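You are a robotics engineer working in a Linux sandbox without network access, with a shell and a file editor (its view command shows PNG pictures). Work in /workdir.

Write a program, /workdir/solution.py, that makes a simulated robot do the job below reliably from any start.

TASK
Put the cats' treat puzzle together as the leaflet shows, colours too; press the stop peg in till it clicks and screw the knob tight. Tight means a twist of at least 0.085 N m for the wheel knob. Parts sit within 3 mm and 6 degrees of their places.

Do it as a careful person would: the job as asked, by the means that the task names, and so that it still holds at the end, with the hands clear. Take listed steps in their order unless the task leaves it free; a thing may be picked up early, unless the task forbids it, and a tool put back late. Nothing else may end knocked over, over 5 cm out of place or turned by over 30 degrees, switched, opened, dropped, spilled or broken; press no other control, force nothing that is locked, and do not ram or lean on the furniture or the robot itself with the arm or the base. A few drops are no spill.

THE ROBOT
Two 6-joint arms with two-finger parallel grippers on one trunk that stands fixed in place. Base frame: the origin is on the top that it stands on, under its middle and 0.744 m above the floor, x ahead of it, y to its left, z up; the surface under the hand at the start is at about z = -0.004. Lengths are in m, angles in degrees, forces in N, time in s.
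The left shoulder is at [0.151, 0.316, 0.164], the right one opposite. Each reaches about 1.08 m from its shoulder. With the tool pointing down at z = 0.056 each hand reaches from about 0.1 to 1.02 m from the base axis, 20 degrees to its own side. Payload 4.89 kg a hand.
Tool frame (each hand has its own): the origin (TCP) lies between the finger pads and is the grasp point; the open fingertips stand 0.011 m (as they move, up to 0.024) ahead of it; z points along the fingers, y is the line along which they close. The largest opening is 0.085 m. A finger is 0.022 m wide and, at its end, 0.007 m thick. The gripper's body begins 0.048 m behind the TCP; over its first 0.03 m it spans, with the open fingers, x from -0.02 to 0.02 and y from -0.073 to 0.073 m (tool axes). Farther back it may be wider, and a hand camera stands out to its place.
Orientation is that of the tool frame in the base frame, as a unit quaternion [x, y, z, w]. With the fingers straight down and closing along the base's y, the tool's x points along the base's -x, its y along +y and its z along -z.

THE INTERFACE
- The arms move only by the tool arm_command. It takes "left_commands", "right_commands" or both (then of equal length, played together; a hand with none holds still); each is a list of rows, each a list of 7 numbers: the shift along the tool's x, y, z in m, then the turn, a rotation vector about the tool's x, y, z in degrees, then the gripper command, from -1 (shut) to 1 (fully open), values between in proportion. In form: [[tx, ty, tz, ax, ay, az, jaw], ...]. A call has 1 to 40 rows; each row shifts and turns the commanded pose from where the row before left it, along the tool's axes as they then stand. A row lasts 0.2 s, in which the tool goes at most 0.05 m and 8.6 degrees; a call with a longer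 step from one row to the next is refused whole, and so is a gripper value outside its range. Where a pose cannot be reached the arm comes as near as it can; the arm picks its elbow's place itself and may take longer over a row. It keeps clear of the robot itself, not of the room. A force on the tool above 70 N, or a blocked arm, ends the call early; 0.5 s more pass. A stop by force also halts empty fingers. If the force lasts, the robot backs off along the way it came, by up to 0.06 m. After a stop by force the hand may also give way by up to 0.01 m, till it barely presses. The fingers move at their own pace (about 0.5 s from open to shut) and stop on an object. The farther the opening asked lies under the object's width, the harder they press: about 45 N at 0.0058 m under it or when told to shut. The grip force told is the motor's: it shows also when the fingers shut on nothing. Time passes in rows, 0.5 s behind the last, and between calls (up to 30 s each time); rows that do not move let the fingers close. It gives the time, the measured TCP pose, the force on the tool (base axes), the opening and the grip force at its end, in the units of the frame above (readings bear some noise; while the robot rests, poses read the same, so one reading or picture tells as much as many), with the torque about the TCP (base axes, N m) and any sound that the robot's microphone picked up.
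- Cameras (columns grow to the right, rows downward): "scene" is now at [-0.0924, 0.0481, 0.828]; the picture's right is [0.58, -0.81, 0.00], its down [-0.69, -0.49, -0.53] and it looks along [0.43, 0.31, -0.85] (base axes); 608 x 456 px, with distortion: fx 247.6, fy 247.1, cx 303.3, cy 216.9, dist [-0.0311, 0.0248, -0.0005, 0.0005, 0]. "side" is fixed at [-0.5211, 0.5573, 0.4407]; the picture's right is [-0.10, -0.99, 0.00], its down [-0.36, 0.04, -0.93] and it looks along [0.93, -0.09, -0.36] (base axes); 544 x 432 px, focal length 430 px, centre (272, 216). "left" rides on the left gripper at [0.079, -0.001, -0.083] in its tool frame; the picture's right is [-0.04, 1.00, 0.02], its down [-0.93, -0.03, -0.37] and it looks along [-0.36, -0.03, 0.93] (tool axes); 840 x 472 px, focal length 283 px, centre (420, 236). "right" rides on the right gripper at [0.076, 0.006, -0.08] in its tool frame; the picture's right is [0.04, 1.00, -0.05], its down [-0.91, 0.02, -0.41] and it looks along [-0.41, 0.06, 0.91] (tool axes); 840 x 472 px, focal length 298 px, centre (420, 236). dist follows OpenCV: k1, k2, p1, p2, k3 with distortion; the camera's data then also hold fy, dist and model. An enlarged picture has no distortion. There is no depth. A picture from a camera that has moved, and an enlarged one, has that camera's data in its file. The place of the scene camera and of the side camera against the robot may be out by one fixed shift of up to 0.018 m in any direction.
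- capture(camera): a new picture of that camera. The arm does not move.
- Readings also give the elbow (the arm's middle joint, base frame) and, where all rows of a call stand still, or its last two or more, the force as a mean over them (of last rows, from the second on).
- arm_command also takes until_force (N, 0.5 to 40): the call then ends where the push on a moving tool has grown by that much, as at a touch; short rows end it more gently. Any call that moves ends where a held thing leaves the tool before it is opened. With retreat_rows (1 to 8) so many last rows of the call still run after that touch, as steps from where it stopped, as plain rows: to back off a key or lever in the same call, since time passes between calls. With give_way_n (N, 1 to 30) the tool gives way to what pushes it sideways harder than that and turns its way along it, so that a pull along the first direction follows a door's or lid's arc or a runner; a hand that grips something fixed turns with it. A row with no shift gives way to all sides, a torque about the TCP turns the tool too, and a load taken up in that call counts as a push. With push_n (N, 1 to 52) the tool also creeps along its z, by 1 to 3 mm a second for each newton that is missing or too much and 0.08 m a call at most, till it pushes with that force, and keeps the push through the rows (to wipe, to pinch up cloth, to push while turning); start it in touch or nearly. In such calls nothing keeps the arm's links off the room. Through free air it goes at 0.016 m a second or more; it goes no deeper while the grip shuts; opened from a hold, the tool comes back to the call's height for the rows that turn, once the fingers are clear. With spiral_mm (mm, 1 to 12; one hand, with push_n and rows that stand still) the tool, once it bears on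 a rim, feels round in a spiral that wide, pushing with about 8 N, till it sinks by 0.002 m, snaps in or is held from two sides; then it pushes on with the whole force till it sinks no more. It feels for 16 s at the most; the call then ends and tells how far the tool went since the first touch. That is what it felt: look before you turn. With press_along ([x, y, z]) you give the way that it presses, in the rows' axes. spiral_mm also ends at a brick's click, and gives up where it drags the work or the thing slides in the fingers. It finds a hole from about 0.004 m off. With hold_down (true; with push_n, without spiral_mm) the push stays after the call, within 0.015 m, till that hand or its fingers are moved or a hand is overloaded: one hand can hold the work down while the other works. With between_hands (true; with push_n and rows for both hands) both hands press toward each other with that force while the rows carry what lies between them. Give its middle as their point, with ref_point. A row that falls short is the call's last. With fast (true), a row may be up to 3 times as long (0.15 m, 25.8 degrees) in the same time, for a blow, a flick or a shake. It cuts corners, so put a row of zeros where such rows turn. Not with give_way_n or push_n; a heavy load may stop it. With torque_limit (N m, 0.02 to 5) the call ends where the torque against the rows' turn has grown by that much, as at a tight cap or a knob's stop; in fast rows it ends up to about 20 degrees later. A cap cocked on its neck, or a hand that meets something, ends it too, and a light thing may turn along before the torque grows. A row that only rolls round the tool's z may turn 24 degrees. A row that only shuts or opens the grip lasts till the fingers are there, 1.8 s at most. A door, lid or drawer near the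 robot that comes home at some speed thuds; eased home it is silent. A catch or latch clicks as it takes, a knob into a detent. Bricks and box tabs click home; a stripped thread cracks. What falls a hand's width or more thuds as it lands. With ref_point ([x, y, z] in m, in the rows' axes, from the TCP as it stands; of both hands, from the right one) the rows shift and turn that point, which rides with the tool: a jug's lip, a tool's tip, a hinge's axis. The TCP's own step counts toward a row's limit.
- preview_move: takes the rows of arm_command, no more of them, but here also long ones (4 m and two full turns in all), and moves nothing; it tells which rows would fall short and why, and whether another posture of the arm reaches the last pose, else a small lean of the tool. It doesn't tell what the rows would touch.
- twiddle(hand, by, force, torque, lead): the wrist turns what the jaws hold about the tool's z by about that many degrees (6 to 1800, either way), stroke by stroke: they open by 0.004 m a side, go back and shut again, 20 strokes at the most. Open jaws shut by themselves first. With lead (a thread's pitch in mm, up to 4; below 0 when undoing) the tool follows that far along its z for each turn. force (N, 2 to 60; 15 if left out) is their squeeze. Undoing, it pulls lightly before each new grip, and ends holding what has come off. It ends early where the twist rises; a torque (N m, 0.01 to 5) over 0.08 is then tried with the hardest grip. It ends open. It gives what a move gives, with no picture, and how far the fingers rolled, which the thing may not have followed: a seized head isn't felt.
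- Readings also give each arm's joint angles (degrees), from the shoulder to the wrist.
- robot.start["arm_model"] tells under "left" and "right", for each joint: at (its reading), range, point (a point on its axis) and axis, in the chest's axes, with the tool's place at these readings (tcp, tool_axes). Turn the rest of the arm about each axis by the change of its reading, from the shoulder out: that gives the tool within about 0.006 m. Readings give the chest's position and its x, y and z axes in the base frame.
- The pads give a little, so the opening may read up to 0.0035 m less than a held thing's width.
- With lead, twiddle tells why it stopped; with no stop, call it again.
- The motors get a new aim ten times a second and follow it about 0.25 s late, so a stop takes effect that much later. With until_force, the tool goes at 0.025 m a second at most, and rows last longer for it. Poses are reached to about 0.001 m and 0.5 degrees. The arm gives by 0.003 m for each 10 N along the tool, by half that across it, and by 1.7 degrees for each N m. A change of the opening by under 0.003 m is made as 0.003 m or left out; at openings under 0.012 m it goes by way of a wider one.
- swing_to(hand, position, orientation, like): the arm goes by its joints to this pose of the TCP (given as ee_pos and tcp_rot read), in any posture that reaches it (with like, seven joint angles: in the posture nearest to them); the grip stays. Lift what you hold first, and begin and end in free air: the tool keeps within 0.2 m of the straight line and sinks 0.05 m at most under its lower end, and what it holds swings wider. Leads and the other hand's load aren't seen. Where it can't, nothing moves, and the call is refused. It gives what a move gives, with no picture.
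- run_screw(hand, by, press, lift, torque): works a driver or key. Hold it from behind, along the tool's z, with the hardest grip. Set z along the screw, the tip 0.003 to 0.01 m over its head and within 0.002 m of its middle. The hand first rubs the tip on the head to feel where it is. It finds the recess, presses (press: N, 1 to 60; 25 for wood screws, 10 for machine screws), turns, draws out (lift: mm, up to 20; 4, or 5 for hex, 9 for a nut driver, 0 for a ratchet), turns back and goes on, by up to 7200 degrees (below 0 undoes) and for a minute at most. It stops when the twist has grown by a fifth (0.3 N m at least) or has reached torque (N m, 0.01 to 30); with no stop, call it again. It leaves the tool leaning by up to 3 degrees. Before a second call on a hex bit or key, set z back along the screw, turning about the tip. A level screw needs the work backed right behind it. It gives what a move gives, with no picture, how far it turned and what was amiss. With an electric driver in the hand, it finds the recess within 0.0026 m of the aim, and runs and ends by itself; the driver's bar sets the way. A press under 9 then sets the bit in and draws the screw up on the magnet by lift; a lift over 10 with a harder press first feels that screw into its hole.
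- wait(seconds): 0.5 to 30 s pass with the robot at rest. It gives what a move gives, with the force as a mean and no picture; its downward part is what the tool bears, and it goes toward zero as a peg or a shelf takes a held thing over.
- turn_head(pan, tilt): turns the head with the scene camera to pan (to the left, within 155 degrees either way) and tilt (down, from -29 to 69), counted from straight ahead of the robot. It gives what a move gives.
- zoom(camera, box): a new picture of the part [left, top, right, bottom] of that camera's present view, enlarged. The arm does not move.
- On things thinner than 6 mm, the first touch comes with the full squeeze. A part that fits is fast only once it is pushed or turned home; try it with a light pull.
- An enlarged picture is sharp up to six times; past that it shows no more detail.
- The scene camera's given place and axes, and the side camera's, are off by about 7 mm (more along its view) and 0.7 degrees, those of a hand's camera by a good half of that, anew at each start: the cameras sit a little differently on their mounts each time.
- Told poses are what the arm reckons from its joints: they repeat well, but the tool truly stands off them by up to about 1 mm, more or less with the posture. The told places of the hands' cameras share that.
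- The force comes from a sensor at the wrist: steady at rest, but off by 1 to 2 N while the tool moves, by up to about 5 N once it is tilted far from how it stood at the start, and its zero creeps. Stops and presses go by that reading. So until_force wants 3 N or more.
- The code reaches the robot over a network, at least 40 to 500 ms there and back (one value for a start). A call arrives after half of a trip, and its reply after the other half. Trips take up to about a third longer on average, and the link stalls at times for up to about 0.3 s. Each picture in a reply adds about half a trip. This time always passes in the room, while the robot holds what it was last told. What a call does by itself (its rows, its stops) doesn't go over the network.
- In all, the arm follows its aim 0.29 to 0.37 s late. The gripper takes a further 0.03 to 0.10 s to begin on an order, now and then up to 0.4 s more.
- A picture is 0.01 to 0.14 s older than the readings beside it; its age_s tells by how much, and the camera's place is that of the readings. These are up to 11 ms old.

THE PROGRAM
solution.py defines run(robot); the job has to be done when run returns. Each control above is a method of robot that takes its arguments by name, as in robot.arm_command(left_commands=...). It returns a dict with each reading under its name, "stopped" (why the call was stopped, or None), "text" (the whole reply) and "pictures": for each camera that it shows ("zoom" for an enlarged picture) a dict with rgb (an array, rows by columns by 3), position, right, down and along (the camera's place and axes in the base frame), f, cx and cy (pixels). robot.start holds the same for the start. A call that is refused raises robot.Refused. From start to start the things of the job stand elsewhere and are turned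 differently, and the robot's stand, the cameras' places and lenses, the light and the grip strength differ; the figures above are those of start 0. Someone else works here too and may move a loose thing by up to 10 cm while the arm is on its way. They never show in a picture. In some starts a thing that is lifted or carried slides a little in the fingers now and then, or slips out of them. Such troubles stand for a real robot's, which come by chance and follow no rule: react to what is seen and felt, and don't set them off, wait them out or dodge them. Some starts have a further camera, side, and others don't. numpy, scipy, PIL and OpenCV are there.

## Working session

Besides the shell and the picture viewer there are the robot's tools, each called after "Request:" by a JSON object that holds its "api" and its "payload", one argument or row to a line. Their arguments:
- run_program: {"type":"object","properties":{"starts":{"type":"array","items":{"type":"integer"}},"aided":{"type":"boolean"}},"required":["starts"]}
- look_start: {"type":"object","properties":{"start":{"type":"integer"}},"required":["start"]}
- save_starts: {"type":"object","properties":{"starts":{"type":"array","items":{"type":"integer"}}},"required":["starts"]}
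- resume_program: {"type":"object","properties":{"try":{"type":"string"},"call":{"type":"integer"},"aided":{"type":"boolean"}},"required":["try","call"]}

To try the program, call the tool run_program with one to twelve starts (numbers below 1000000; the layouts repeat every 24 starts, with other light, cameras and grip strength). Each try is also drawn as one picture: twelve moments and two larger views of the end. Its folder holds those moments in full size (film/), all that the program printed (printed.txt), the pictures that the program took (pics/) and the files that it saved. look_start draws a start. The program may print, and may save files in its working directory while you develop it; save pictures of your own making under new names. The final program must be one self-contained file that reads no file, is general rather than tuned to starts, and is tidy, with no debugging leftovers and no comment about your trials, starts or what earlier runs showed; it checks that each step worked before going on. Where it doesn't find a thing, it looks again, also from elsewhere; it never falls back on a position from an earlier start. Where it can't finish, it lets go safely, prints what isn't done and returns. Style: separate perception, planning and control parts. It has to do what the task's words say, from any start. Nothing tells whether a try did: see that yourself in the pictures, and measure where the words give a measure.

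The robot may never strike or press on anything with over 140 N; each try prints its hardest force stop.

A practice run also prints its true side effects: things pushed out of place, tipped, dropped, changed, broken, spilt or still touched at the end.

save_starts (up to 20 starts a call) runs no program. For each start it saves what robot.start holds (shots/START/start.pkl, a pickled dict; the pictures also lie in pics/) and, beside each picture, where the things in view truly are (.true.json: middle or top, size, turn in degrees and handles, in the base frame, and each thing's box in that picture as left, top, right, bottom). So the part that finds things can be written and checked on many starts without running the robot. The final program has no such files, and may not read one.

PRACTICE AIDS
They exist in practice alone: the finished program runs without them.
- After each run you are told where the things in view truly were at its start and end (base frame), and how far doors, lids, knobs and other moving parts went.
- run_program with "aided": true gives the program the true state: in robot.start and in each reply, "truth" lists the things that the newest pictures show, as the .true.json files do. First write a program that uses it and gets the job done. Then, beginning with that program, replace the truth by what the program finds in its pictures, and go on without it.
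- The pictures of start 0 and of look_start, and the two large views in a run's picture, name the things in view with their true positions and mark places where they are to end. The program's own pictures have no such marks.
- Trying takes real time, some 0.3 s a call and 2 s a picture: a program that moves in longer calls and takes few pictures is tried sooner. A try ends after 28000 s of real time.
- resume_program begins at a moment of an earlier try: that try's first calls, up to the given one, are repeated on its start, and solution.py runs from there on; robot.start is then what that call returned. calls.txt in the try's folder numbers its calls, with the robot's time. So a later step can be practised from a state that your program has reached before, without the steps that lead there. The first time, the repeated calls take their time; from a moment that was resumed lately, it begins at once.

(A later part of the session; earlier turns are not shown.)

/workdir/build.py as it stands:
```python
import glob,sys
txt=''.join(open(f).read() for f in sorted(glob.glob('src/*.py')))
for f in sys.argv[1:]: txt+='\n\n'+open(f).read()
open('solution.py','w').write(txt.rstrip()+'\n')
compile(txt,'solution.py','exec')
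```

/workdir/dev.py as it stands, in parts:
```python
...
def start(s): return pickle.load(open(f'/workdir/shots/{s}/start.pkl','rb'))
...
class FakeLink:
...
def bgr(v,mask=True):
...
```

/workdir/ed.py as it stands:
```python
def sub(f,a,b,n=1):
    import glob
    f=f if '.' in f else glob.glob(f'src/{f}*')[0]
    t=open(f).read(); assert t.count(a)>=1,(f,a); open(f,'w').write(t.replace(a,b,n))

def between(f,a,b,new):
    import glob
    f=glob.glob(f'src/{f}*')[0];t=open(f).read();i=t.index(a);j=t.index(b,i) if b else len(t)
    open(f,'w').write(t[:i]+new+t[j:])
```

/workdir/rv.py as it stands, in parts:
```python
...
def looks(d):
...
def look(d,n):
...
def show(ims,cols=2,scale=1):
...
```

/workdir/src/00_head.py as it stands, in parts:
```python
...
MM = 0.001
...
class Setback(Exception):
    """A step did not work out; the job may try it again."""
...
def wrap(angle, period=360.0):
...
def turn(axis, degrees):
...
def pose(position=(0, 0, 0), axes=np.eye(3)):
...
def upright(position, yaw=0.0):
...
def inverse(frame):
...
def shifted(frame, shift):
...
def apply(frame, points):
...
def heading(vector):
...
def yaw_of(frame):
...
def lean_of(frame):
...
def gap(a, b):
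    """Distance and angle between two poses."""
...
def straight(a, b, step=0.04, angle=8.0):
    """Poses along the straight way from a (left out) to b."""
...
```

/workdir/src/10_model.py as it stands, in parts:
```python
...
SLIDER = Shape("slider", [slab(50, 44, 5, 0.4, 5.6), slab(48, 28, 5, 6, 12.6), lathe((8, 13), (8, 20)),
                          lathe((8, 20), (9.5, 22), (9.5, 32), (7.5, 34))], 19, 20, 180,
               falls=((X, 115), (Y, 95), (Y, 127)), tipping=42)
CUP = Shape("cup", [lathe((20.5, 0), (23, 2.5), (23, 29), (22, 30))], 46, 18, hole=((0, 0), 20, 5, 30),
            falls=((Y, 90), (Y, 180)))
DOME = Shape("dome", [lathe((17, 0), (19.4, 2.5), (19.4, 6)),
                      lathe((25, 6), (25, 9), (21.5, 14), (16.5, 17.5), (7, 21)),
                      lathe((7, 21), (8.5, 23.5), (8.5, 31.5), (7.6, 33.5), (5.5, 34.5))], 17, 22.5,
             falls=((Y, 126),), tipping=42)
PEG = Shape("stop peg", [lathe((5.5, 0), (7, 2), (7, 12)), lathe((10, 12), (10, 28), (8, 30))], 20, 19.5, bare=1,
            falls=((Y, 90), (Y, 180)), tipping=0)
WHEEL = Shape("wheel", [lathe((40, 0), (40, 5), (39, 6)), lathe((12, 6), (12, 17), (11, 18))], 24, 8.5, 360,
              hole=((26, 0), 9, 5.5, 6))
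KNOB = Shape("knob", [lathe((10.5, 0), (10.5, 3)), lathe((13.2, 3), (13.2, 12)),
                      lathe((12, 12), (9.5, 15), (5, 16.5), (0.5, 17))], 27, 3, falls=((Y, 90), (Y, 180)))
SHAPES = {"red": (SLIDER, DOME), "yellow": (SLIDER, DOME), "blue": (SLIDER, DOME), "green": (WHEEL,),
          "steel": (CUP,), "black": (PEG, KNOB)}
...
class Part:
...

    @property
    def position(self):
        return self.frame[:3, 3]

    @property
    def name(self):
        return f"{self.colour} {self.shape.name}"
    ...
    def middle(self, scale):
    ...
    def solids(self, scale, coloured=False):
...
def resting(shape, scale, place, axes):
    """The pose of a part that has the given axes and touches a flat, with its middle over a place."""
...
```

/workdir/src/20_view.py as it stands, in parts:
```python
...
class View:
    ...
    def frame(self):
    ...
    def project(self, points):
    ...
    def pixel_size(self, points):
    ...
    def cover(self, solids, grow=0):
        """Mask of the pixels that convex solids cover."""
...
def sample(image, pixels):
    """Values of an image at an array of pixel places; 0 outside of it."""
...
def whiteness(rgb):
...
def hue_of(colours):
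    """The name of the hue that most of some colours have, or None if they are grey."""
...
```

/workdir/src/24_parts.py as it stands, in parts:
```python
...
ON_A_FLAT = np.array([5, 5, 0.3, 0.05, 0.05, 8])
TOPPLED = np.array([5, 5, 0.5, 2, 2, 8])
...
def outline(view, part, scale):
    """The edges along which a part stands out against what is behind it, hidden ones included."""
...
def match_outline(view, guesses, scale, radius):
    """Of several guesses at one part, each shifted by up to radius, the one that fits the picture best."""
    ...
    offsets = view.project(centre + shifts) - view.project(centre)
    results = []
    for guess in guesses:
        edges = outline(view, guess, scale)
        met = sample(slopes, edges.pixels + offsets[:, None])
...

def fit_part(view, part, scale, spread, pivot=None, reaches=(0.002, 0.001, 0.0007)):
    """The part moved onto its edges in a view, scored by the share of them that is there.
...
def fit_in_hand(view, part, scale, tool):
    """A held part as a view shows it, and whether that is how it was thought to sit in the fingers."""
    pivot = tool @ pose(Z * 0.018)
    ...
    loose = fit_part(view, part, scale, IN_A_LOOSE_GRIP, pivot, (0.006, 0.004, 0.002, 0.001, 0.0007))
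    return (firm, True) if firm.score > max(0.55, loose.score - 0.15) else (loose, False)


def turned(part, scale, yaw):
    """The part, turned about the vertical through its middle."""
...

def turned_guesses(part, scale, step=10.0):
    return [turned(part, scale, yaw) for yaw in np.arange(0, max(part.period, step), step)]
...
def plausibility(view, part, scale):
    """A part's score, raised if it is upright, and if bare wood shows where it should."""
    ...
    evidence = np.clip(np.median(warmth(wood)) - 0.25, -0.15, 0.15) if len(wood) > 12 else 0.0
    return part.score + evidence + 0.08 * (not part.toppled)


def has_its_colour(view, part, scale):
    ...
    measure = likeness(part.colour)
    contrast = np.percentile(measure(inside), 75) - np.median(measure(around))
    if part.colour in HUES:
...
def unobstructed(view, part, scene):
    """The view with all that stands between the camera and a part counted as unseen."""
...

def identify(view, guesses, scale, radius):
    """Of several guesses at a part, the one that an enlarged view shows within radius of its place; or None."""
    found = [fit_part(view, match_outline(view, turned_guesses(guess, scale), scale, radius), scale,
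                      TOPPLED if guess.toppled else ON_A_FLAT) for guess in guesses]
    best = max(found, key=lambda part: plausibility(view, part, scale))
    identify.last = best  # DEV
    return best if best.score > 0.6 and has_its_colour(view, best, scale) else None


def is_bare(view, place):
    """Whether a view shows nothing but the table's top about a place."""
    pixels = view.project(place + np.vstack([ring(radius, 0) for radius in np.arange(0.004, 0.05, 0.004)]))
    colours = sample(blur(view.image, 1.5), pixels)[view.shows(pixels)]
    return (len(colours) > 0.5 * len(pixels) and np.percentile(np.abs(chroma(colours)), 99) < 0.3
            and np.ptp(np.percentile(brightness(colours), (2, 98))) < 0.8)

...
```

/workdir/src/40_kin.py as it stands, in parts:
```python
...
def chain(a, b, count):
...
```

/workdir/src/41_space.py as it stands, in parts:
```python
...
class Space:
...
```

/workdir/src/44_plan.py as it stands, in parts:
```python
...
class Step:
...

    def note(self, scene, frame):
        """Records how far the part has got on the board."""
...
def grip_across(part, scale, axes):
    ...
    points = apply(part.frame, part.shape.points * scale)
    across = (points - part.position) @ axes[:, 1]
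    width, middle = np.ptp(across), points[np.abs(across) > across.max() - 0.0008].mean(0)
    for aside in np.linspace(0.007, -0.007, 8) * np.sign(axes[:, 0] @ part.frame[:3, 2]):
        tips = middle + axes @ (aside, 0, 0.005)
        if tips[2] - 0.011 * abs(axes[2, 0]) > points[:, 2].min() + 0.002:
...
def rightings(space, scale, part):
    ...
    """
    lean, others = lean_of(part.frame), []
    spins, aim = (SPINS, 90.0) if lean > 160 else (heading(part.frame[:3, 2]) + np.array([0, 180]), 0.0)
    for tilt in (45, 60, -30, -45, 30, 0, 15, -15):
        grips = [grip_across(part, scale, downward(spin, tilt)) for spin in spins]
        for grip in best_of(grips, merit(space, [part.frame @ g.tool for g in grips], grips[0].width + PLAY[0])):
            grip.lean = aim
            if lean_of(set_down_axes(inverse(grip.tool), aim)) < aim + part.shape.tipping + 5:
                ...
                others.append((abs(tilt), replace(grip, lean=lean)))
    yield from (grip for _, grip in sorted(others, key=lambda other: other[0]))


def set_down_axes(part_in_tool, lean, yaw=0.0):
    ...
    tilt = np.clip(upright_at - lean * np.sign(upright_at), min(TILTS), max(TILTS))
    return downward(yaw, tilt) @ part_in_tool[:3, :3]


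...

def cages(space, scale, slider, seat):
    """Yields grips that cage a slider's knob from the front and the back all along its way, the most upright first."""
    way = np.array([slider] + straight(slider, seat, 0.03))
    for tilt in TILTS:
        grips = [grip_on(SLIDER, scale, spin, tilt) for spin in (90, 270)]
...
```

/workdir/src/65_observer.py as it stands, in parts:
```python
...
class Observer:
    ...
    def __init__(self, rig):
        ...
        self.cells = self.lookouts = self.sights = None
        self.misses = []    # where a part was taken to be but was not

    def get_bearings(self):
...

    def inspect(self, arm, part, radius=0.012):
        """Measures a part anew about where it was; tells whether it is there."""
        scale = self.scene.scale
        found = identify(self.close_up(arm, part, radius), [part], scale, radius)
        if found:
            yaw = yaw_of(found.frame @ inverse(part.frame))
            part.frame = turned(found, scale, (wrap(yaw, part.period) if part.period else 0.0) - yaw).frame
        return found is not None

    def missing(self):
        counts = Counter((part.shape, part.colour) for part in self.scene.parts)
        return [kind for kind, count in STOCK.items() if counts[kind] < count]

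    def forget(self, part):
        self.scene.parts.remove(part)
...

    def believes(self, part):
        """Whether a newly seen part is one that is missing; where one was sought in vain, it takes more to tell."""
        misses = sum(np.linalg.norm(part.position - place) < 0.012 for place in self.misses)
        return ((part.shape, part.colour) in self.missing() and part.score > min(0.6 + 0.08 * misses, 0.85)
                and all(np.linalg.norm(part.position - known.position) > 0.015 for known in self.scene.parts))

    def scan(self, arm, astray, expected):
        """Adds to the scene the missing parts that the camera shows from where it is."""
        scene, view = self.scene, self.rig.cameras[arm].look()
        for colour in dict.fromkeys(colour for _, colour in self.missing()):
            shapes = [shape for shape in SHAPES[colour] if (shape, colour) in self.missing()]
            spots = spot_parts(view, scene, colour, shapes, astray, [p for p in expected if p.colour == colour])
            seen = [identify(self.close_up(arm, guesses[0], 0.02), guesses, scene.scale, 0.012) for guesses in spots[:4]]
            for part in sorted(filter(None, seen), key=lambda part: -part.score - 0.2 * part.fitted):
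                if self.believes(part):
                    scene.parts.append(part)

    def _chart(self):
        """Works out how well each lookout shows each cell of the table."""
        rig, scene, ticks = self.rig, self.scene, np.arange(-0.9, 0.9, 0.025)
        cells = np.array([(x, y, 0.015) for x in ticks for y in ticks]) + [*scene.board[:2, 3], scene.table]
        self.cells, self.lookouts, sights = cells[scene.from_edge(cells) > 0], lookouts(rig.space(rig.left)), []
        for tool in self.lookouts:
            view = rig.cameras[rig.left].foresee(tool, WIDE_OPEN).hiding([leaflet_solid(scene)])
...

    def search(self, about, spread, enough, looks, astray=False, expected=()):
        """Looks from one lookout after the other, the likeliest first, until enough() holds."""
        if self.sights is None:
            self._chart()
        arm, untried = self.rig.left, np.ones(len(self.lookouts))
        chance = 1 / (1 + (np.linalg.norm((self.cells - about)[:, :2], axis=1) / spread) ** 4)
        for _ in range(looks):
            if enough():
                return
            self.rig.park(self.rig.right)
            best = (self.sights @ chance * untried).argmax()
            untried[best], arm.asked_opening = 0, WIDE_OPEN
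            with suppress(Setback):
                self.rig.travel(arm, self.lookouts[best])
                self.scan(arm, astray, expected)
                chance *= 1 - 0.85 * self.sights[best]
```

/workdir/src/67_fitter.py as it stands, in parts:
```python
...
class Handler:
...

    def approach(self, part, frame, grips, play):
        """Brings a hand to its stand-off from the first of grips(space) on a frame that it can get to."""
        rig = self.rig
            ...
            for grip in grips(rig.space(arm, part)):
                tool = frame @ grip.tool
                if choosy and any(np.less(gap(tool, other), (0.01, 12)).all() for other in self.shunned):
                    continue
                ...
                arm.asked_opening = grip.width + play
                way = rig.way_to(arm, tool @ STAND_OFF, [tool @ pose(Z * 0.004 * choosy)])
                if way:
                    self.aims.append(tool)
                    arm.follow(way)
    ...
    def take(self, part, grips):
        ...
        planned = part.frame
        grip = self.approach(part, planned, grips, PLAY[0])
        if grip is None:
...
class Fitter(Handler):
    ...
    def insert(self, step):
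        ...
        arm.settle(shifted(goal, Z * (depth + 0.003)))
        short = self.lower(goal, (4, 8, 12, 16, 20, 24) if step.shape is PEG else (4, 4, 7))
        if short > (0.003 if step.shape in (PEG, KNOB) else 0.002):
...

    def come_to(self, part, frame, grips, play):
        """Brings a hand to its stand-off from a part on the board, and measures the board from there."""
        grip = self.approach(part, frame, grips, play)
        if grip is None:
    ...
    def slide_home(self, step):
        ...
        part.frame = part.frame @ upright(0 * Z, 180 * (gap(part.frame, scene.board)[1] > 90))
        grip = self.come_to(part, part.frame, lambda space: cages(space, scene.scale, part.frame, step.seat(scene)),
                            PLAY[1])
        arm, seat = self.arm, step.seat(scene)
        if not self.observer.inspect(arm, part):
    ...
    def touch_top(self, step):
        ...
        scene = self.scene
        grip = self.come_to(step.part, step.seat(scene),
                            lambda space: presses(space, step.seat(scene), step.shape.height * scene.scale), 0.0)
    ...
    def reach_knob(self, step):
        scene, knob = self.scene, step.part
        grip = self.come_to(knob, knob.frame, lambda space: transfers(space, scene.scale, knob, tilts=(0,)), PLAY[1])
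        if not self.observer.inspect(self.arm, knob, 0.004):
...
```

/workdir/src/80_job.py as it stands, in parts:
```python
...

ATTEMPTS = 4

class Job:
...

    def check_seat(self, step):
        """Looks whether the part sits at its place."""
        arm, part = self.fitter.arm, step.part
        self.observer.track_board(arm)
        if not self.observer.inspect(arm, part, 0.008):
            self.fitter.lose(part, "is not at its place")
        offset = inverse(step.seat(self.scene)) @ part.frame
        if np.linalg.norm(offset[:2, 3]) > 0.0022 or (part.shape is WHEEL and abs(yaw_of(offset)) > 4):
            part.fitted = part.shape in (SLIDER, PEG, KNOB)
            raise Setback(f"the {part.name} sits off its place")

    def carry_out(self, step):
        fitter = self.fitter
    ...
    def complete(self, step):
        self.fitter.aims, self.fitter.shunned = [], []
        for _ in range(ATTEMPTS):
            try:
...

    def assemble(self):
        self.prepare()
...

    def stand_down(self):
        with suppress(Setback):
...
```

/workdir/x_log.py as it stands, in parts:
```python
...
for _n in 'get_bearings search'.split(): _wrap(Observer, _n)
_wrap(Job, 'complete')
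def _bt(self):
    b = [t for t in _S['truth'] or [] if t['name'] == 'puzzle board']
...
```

View /workdir/pics/m.png

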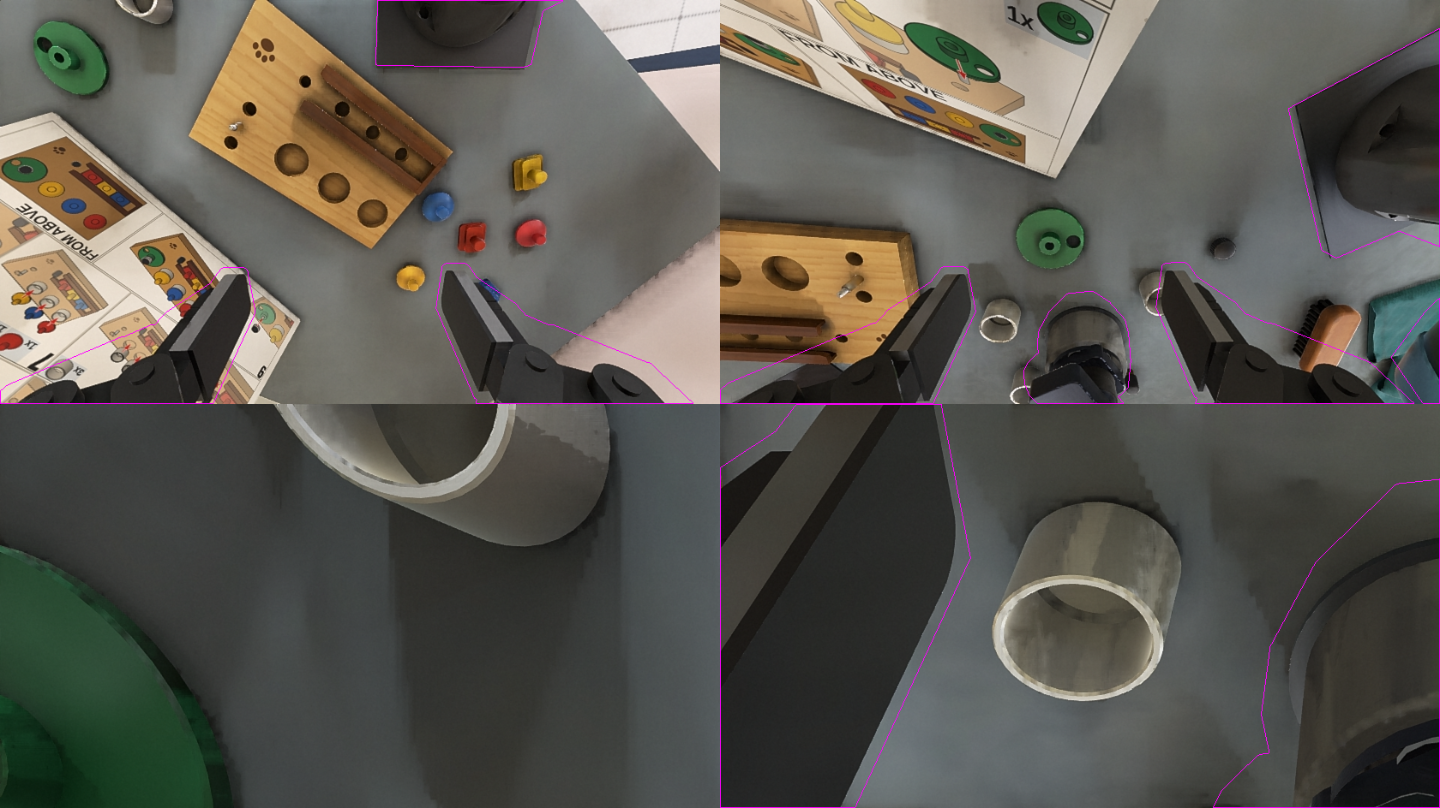

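```bash
cd /workdir && ls runs/018_start5; grep -h 'identify True' runs/01[5-8]*/log.txt | sed 's/.*identify True//' | cut -c1-130; grep -h 'check_seat' runs/018*/log.txt | awk '{$1="";print}' | grep -e wheel -e knob; python3 - <<'E'
from rv import *
v,sc,l=look('018_start7',105)
p=Part(CUP,'steel',upright([0.095,0.067,sc.table]))
for vv in (v,unobstructed(v,p,sc)):
    print(identify(vv,[p],sc.scale,0.012) is not None); b=identify.last
    ins=vv.image[vv.cover(b.solids(sc.scale))&vv.clear]; m=max(1,int(0.0015/vv.pixel_size(b.position)))
    ar=vv.image[vv.cover(b.solids(sc.scale),3*m)&vv.clear&~vv.cover(b.solids(sc.scale),m)]
    print(np.percentile(whiteness(ins),(50,75,90,95))-np.median(whiteness(ar)),hue_of(ins))
E
```

```text
calls.txt
film
film.png
log.txt
looks.pkl
pics
printed.txt
solution.py
 green wheel [ 0.31  0.18 -0.  ] err [ 0.25 -0.71  0.55] yaw 0.7 tilt 0/0.0 sc 0.79
 green wheel [ 0.23 -0.03 -0.01] err [ 0.52 -0.44  0.17] yaw 0.4 tilt 0/0.0 sc 0.76
 black knob [ 0.01 -0.1  -0.01] err [ 1.4   1.03 -0.12] yaw 0.0 tilt 0/0.0 sc 0.75
 black knob [ 0.09  0.05 -0.  ] err [ 49.31 264.44  -1.65] yaw 0.0 tilt 0/0.0 sc 0.67
 yellow slider [0.2  0.27 0.02] err [ 1.1  -0.48 -1.37] yaw -0.7 tilt 0/0.0 sc 0.77
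 yellow slider [0.18 0.28 0.05] err [-11.56   4.87  -1.71] yaw 89.3 tilt 0/127.8 sc 0.66
 red slider [0.2  0.26 0.02] err [ 2.85 -2.11 -1.3 ] yaw 0.4 tilt 0/0.0 sc 0.69
 red slider [0.2  0.26 0.02] err [ 2.82 -2.12 -1.31] yaw 0.1 tilt 0/0.0 sc 0.69
 green wheel [ 0.33  0.16 -0.01] err [ 0.63 -2.25 -0.27] yaw 1.5 tilt 0/0.0 sc 0.75
 black stop peg [0.13 0.15 0.02] err [ 1.95 -1.74  0.13] yaw 0.0 tilt 0/178.1 sc 0.73
 black knob [ 0.17  0.06 -0.  ] err [ 1.56 -0.35  0.35] yaw 0.0 tilt 0/0.0 sc 0.76
 black knob [ 0.65  0.74 -0.  ] err [477.22 685.79   0.25] yaw 0.0 tilt 0/0.0 sc 0.68
 check_seat green wheel off [ 0.7 0.54 -0.1 ] 1.1
 check_seat black knob off [-0.07 -0.18 -0.02] 0.0
 check_seat green wheel off [ 0.05 0.27 -0.03] -0.5
 check_seat black knob off [-0.06 0.06 0.06] -0.0
 check_seat green wheel off [ 0.09 0.6 -0.26] -0.6
 check_seat black knob off [-0.19 0.23 0.05] 0.0
False
[-0.078  0.052  0.502  0.69 ] None
False
[-0.088  0.061  0.607  0.711] None
```

```bash
cd /workdir && cat runs/018_start5/printed.txt | cut -c1-300 | head; python3 - <<'E'
from rv import *
for d in ('018_start5','018_start6','018_start9'):
    T=looks(d)[-1]['truth']
    b=[t for t in T if t['name']=='puzzle board'][0]
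    print(d,[(t['name'],round(wrap(t['yaw']-b['yaw']),1)) for t in T if 'wheel' in t['name']])
print(T[0]); print([t for t in T if 'knob' in t['name']])
E
```

```text
The puzzle is together.
018_start5 [('treat wheel', 0.0), ('wheel knob', -16.0)]
018_start6 [('treat wheel', -1.0), ('wheel knob', 88.0)]
018_start9 [('treat wheel', -1.0), ('wheel knob', 56.0)]
{'name': 'puzzle board', 'centre': [0.464, 0.305, 0.023], 'size': [0.292, 0.185, 0.052], 'yaw': -116.0, 'tilt': 0, 'foot_top_z': [-0.003, 0.049]}
[{'name': 'wheel knob', 'centre': [0.46, 0.197, 0.049], 'size': [0.026, 0.026, 0.017], 'yaw': -60.0, 'tilt': 0, 'foot_top_z': [0.041, 0.057]}]
```

```bash
cd /workdir && python3 - <<'E'
from ed import *
between('24','    results = []\n    for guess in guesses:\n        edges = outline','def fit_part','''    sums, counts = [], []
    for guess in guesses:
        edges = outline(view, guess, scale)
        met = sample(slopes, edges.pixels + offsets[:, None])
        sums.append(-(met * edges.normals).sum((1, 2)))
        counts.append(np.maximum(met.any(-1).sum(1), 0.6 * len(edges)))
    scores = sums / np.max(counts, axis=0)
    best, shift = np.unravel_index(scores.argmax(), scores.shape)
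    return replace(guesses[best], frame=shifted(guesses[best].frame, shifts[shift]), score=scores.max())


''')
sub('24','and whether that is how it was thought to sit in the fingers.','and whether it still sits about as it was thought to in the fingers.')
sub('24','''    return (firm, True) if firm.score > max(0.55, loose.score - 0.15) else (loose, False)
''','''    if firm.score > max(0.55, loose.score - 0.15):
        return firm, True
    return loose, loose.score > 0.75 and np.less(gap(loose.frame, part.frame), (0.005, 4)).all()
''')
sub('24','''    return part.score + evidence + 0.08 * (not part.toppled)
''','''    return part.score + (2 * evidence if part.toppled else evidence + 0.08)
''')
sub('24','np.percentile(measure(inside), 75)','np.percentile(measure(inside), 90 if part.colour == "steel" else 75)')
between('24','def identify','def is_bare','''def identify(view, guesses, scale, radius):
    """Of several guesses at a part, the one that an enlarged view shows within radius of its place; or None.

    A part that is known to within a few mm is not taken to have turned.
    """
    step = 10.0 if radius > 0.005 else 360.0
    found = [fit_part(view, match_outline(view, turned_guesses(guess, scale, step), scale, radius), scale,
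                      TOPPLED if guess.toppled else ON_A_FLAT) for guess in guesses]
    odds = [plausibility(view, part, scale) for part in found]
    best = found[np.argmax(odds)]
    identify.last = best  # DEV
    return best if min(best.score, max(odds)) > 0.6 and has_its_colour(view, best, scale) else None


''')
sub('24','def turned_guesses(part, scale, step=10.0):','def turned_guesses(part, scale, step):')
between('65','    def inspect','    def missing','''    def inspect(self, arm, part, radius=0.012):
        """Measures a part anew about where it was; tells whether it is there."""
        scale, view, guesses = self.scene.scale, self.close_up(arm, part, radius), [part]
        if part.toppled and radius > 0.005:
            level = np.vstack(part.solids(scale))[:, 2].min()
            guesses += guesses_at(view, scale, view.project(part.middle(scale)), level, part.shape, part.colour)
        found = identify(view, guesses, scale, radius)
        if found:
            yaw = yaw_of(found.frame @ inverse(part.frame))
            part.frame = turned(found, scale, (wrap(yaw, found.period) if found.period else 0.0) - yaw).frame
            part.score = 1.0
        return found is not None

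''')
between('65','    def believes','    def _chart','''    def believes(self, part):
        """Whether a newly seen part is one that is missing; where one was sought in vain, it takes more to tell."""
        misses = sum(np.linalg.norm(part.position - place) < 0.012 for place in self.misses)
        return ((part.shape, part.colour) in self.missing() and part.score > min(0.6 + 0.08 * misses, 0.85)
                and all(np.linalg.norm(part.position - known.position) > 0.015 for known in self.scene.parts))

    def admit(self, seen):
        for part in sorted(seen, key=lambda part: -part.score - 0.2 * part.fitted):
            if self.believes(part):
                self.scene.parts.append(part)

    def scan(self, arm, astray, expected):
        """Adds to the scene the missing parts that the camera plainly shows from where it is; gives all that it saw."""
        scene, view, seen = self.scene, self.rig.cameras[arm].look(), []
        for colour in dict.fromkeys(colour for _, colour in self.missing()):
            shapes = [shape for shape in SHAPES[colour] if (shape, colour) in self.missing()]
            spots = spot_parts(view, scene, colour, shapes, astray, [p for p in expected if p.colour == colour])
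            seen += filter(None, (identify(self.close_up(arm, guesses[0], 0.02), guesses, scene.scale, 0.012)
                                  for guesses in spots[:4]))
            self.admit([part for part in seen if part.sure])
        return seen

''')
between('65','    def search',None,'''    def search(self, about, spread, enough, looks, astray=False, expected=()):
        """Looks from one lookout after the other, the likeliest first, until enough() holds.

        Parts that are not seen plainly count only if nothing better turns up.
        """
        if self.sights is None:
            self._chart()
        arm, scene, untried = self.rig.left, self.scene, np.ones(len(self.lookouts))
        chance = 1 / (1 + (np.linalg.norm((self.cells - about)[:, :2], axis=1) / spread) ** 4)
        seen, scene.parts = scene.parts, [part for part in scene.parts if part.sure]
        for _ in range(looks):
            if enough():
                self.freshness = 1.0
                break
            best = (self.sights @ chance * untried * self.freshness).argmax()
            untried[best], arm.asked_opening = 0, WIDE_OPEN
            with suppress(Setback):
                self.rig.park(self.rig.right)
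                self.rig.travel(arm, self.lookouts[best])
                seen += self.scan(arm, astray, expected)
                chance *= 1 - 0.85 * self.sights[best]
        else:
            self.freshness *= 0.5 + 0.5 * untried
        self.admit(seen)


''')
sub('65','''        self.misses = []    # where a part was taken to be but was not
''','''        self.freshness = 1.0    # of each lookout; it falls with each search that fails
        self.misses = []        # where a part was taken to be but was not
''')
sub('10','''    @property
    def toppled(self):''','''    @property
    def sure(self):
        return self.fitted or self.score > (0.8 if self.colour == "black" or self.toppled else 0.7)

    @property
    def toppled(self):''')
sub('67','''    def approach(self, part, frame, grips, play):
        """Brings a hand to its stand-off from the first of grips(space) on a frame that it can get to."""''','''    def approach(self, part, frames, grips, play):
        """Brings a hand to its stand-off from the first of grips(space) with which it can get along some frames."""''')
sub('67','''                tool = frame @ grip.tool
                if choosy and any(np.less(gap(tool, other), (0.01, 12)).all() for other in self.shunned):''','''                tools = [frame @ grip.tool for frame in frames]
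                if choosy and any(np.less(gap(tools[0], other), (0.01, 12)).all() for other in self.shunned):''')
sub('67','''                way = rig.way_to(arm, tool @ STAND_OFF, [tool @ pose(Z * 0.004 * choosy)])
                if way:
                    self.aims.append(tool)''','''                way = rig.way_to(arm, tools[0] @ STAND_OFF, [tool @ pose(Z * 0.004 * choosy) for tool in tools])
                if way:
                    self.aims.append(tools[0])''')
sub('67','self.approach(part, planned, grips, PLAY[0])','self.approach(part, [planned], grips, PLAY[0])')
sub('67','''    def come_to(self, part, frame, grips, play):''','''    def come_to(self, part, frames, grips, play):''')
sub('67','self.approach(part, frame, grips, play)','self.approach(part, frames, grips, play)')
sub('67','''        grip = self.come_to(part, part.frame, lambda space: cages(space, scene.scale, part.frame, step.seat(scene)),
                            PLAY[1])
''','''        way = np.array([part.frame] + straight(part.frame, step.seat(scene) @ pose(-0.003 * X), 0.03))
        grip = self.come_to(part, way, lambda space: cages(space, scene.scale, way), PLAY[1])
''')
sub('44','''def cages(space, scale, slider, seat):''','''def cages(space, scale, way):''')
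sub('44','''    way = np.array([slider] + straight(slider, seat, 0.03))
''','')
sub('67','self.come_to(step.part, step.seat(scene),','self.come_to(step.part, [step.seat(scene)],')
sub('67','self.come_to(knob, knob.frame,','self.come_to(knob, [knob.frame],')
sub('67','''(4, 8, 12, 16, 20, 24) if step.shape is PEG else (4, 4, 7))''','''np.arange(4, {PEG: 25, KNOB: 9, SLIDER: 9}.get(step.shape, 17), 4).tolist())''')
E
python3 - <<'E'
from rv import *
v,sc,l=look('016_start0',190)
print([(t['name'],t['centre'],t['yaw'],t['tilt']) for t in l['truth'] if 'peg' in t['name'] or 'cup' in t['name']])
print([(p.name,p.position) for p in sc.parts if p.colour in('black','steel')])
show([bgr(v)],1)
E
```

```text
[('treat cup', [0.265, 0.048, 0.011], -135.0, 0), ('treat cup', [0.668, 0.463, 0.011], -104.0, 0), ('treat cup', [0.452, 0.752, 0.011], -126.0, 0), ('stop peg', [0.574, 0.506, 0.006], -139.0, 92)]
[('steel cup', array([ 0.453,  0.751, -0.004])), ('steel cup', array([ 0.668,  0.462, -0.004])), ('steel cup', array([ 0.265,  0.047, -0.004])), ('black knob', array([ 0.044,  0.181, -0.004]))]
```

View /workdir/pics/m.png

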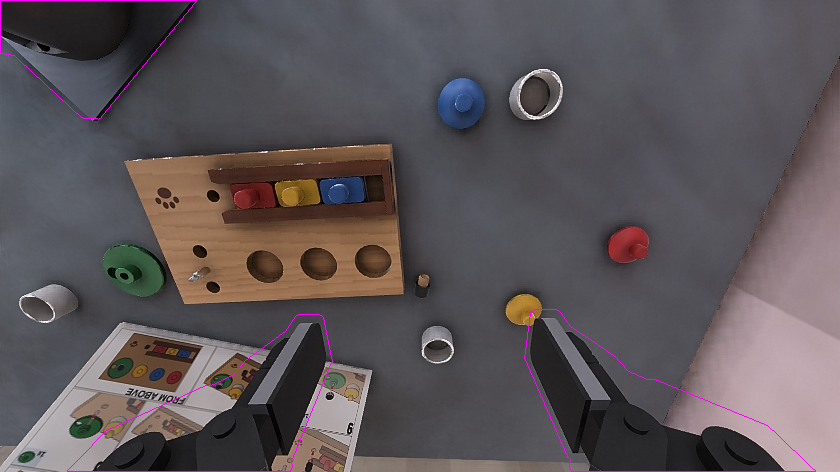

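```bash
cd /workdir && python3 - <<'E'
from ed import *
sub('44','''    across = (points - part.position) @ axes[:, 1]
    width, middle = np.ptp(across), points[np.abs(across) > across.max() - 0.0008].mean(0)
    for aside in np.linspace(0.007, -0.007, 8) * np.sign(axes[:, 0] @ part.frame[:3, 2]):
''','''    across = points @ axes[:, 1]
    width = np.ptp(across)
    middle = (points[across > across.max() - 0.0008].mean(0) + points[across < across.min() + 0.0008].mean(0)) / 2
    for aside in np.linspace(0.007, -0.007, 8) * np.sign(round(axes[:, 0] @ part.frame[:3, 2], 1)):
''')
sub('44','''    yield from (grip for _, grip in sorted(others, key=lambda other: other[0]))
''','''    yield from (grip for _, grip in sorted(others, key=lambda other: other[0]))
    yield from (replace(grip, lean=lean) for grip in possible(spins + 90, 0))
''')
sub('44','''    lean, others = lean_of(part.frame), []
''','''    def possible(spins, tilt):
        grips = [grip_across(part, scale, downward(spin, tilt)) for spin in spins]
        return best_of(grips, merit(space, [part.frame @ grip.tool for grip in grips], grips[0].width + PLAY[0]))
    lean, others = lean_of(part.frame), []
''')
sub('44','''        grips = [grip_across(part, scale, downward(spin, tilt)) for spin in spins]
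        for grip in best_of(grips, merit(space, [part.frame @ g.tool for g in grips], grips[0].width + PLAY[0])):
''','''        for grip in possible(spins, tilt):
''')
sub('44','''    return downward(yaw, tilt) @ part_in_tool[:3, :3]
''','''    end_to_end = abs(part_in_tool[1, 2]) > 0.5
    return downward(yaw, 0.0 if end_to_end else tilt) @ part_in_tool[:3, :3]
''')
between('80','    def check_seat','    def carry_out','''    def check_seat(self, step):
        """Looks whether the part sits at its place."""
        arm, part = self.fitter.arm, step.part
        self.observer.track_board(arm)
        if not self.observer.inspect(arm, part, 0.008):
            self.fitter.lose(part, "is not at its place")
        if not step.is_seated(self.scene):
            part.fitted = part.shape in (SLIDER, PEG, KNOB)
            raise Setback(f"the {part.name} sits off its place")

''')
sub('44','''    def note(self, scene, frame):''','''    def is_seated(self, scene):
        offset = inverse(self.seat(scene)) @ self.part.frame
        return np.linalg.norm(offset[:2, 3]) < 0.0022 and (self.shape is not WHEEL or abs(yaw_of(offset)) < 4)

    def note(self, scene, frame):''')
between('80','    def assemble','    def stand_down','''    def disturbed(self):
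        """Looks over the whole puzzle; gives the steps whose parts are free to move and are no longer in place."""
        arm, observer = self.rig.left, self.observer
        steps = [step for step in self.steps if step.shape in (SLIDER, DOME)]
        self.rig.park(self.rig.right)
        for tool in itertools.chain(*calibration_poses(self.rig.space(arm), self.scene)):
            with suppress(Setback):
                observer.look_from(arm, tool)
                observer.track_board(arm)
                steps = [step for step in steps
                         if not (observer.inspect(arm, step.part, 0.004) and step.is_seated(self.scene))]
            if not steps:
                break
        return steps

    def assemble(self):
        self.prepare()
        for step in self.steps:
            self.complete(step)
        for step in self.disturbed():
            self.complete(step)

''')
sub('80','''        self.fitter.aims, self.fitter.shunned = [], []
''','''        step.done, self.fitter.aims, self.fitter.shunned = False, [], []
''')
sub('80','ATTEMPTS = 4','ATTEMPTS = 6')
sub('x_log.py',"_wrap(Job, 'complete')","_wrap(Job, 'complete')\n_wrap(Job, 'disturbed', lambda s, r: [x.name for x in r])")
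E
python3 - <<'E'
from rv import *
v,sc,l=look('016_start0',190)
st=start(0);link=FakeLink(st);L=Arm(link,'left');R=Arm(link,'right')
sp=spot_parts(v,sc,'black',[PEG],True)
p=sp[0][0];print(p.middle(sc.scale),lean_of(p.frame),heading(p.frame[:3,2]))
space=Space(sc,L.body,R.body)
for g in rightings(space,sc.scale,p): print(g.width,g.lean,180-lean_of(p.frame@g.tool),(p.frame@g.tool)[:3,3], lean_of(set_down_axes(inverse(g.tool),g.lean)))
E
python3 lint.py; python3 build.py x_log.py
```

```text
[0.567 0.498 0.006] 89.99999999999999 -120.00000000000001
unused: ['run']
long: [647, 1748, 1789]
```

```bash
cd /workdir && python3 - <<'E'
from rv import *
L_=looks('016_start0');print([(l['n'],l['by'][-1]) for l in L_ if 188<l['n']<196])
v,sc,l=look('016_start0',190)
st=start(0);link=FakeLink(st);L=Arm(link,'left');R=Arm(link,'right')
sp=spot_parts(v,sc,'black',[PEG],True)
for n in (191,192,193):
    try: v2,_,_=look('016_start0',n)
    except: continue
    p=identify(v2,sp[0],sc.scale,0.012)
    if p: break
print(n,p.middle(sc.scale),lean_of(p.frame),heading(p.frame[:3,2]),p.score, apply(inverse(sc.board),p.middle(sc.scale))/sc.scale, yaw_of(sc.board))
space=Space(sc,L.body,R.body)
for spin in heading(p.frame[:3,2])+np.array([0,90,180,270]):
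    g=grip_across(p,sc.scale,downward(spin,0))
    G=space.gaps([p.frame@g.tool],g.width+PLAY[0])[0]
    print(spin,g.width,np.argsort(G)[:2]-len(space.tall),np.sort(G)[:2]/MM)
E
```

```text
[(190, 'scan'), (193, 'scan'), (194, 'close_up')]Traceback (most recent call last):
  File "<stdin>", line 11, in <module>
AttributeError: 'NoneType' object has no attribute 'middle'
```

```bash
cd /workdir && python3 - <<'E'
from rv import *
v,sc,l=look('016_start0',190)
st=start(0);link=FakeLink(st);L=Arm(link,'left');R=Arm(link,'right')
space=Space(sc,L.body,R.body)
for hd in (-120,-139):
  p=Part(PEG,'black',resting(PEG,sc.scale,np.array([0.574,0.506,sc.table]),turn(Z,hd)@turn(Y,90)))
  print(apply(inverse(sc.board),p.middle(sc.scale))/sc.scale, yaw_of(sc.board))
  for spin in heading(p.frame[:3,2])+np.array([0,90,180,270]):
    g=grip_across(p,sc.scale,downward(spin,0))
    G=space.gaps([p.frame@g.tool],g.width+PLAY[0])[0]
    print(spin,g.width,np.argsort(G)[:2]-len(space.tall),np.sort(G)[:2]/MM)
  for g in rightings(space,sc.scale,p): print(g.width,g.lean,180-lean_of(p.frame@g.tool),(p.frame@g.tool)[:3,3], lean_of(set_down_axes(inverse(g.tool),g.lean)))
E
```

```text
[-176.041   92.571  -16.023] -123.6406380206288
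-119.99999999999999 0.020955094473209562 [4 0] [2.158 9.716]
-29.999999999999986 0.0314326417098143 [4 0] [-5.32  10.494]
60.000000000000014 0.020955094473209562 [4 0] [2.158 9.716]
150.0 0.0314326417098143 [4 0] [-5.32  10.494]
0.020955094473209562 0.0 30.0 [0.568 0.495 0.024] 0.0
0.020955094473209562 89.99999999999999 0.0 [0.568 0.495 0.025] 89.99999999999999
0.020955094473209562 89.99999999999999 0.0 [0.568 0.495 0.025] 89.99999999999999
0.020955094473209562 89.99999999999999 15.0 [0.57  0.5   0.026] 89.99999999999997
0.020955094473209562 89.99999999999999 15.0 [0.567 0.495 0.024] 89.99999999999999
0.020955094473209562 89.99999999999999 15.0 [0.57  0.5   0.026] 89.99999999999997
0.020955094473209562 89.99999999999999 15.0 [0.567 0.495 0.024] 89.99999999999999
0.020955094473209562 89.99999999999999 30.0 [0.573 0.505 0.026] 89.99999999999999
0.020955094473209562 89.99999999999999 30.0 [0.573 0.505 0.026] 89.99999999999999
0.020955094473209562 89.99999999999999 30.0 [0.568 0.495 0.024] 89.99999999999999
0.020955094473209562 89.99999999999999 45.0 [0.576 0.509 0.025] 89.99999999999999
0.020955094473209562 89.99999999999999 45.0 [0.576 0.509 0.025] 89.99999999999999
0.020955094473209562 89.99999999999999 59.999999999999986 [0.578 0.513 0.022] 90.0
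[-176.041   92.571  -16.023] -123.6406380206288
-139.0 0.020955094473209514 [0 4] [9.716 9.806]
-49.0 0.0314326417098143 [4 0] [-5.796 10.494]
41.0 0.020955094473209514 [0 4] [9.716 9.806]
131.0 0.0314326417098143 [4 0] [-5.796 10.494]
0.020955094473209514 0.0 45.00000000000006 [0.562 0.496 0.023] 1.4787793334710982e-06
0.020955094473209514 0.0 30.000000000000057 [0.565 0.498 0.024] 1.2074182697257333e-06
0.020955094473209514 89.99999999999999 2.2588727404126985e-06 [0.565 0.498 0.025] 89.99999999999999
0.020955094473209514 89.99999999999999 2.561320940230871e-06 [0.565 0.498 0.025] 89.99999999999999
0.020955094473209514 89.99999999999999 15.000000000000199 [0.569 0.501 0.026] 89.99999999999999
0.020955094473209514 89.99999999999999 15.000000000000199 [0.564 0.497 0.024] 89.99999999999999
0.020955094473209514 89.99999999999999 15.00000000000017 [0.564 0.497 0.024] 89.99999999999999
0.020955094473209514 89.99999999999999 15.000000000000227 [0.569 0.501 0.026] 89.99999999999999
0.020955094473209514 89.99999999999999 30.000000000000085 [0.573 0.505 0.026] 89.99999999999999
0.020955094473209514 89.99999999999999 30.000000000000057 [0.573 0.505 0.026] 90.0
0.020955094473209514 89.99999999999999 30.000000000000085 [0.565 0.498 0.024] 89.99999999999999
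0.020955094473209514 89.99999999999999 45.00000000000006 [0.577 0.508 0.025] 89.99999999999999
```

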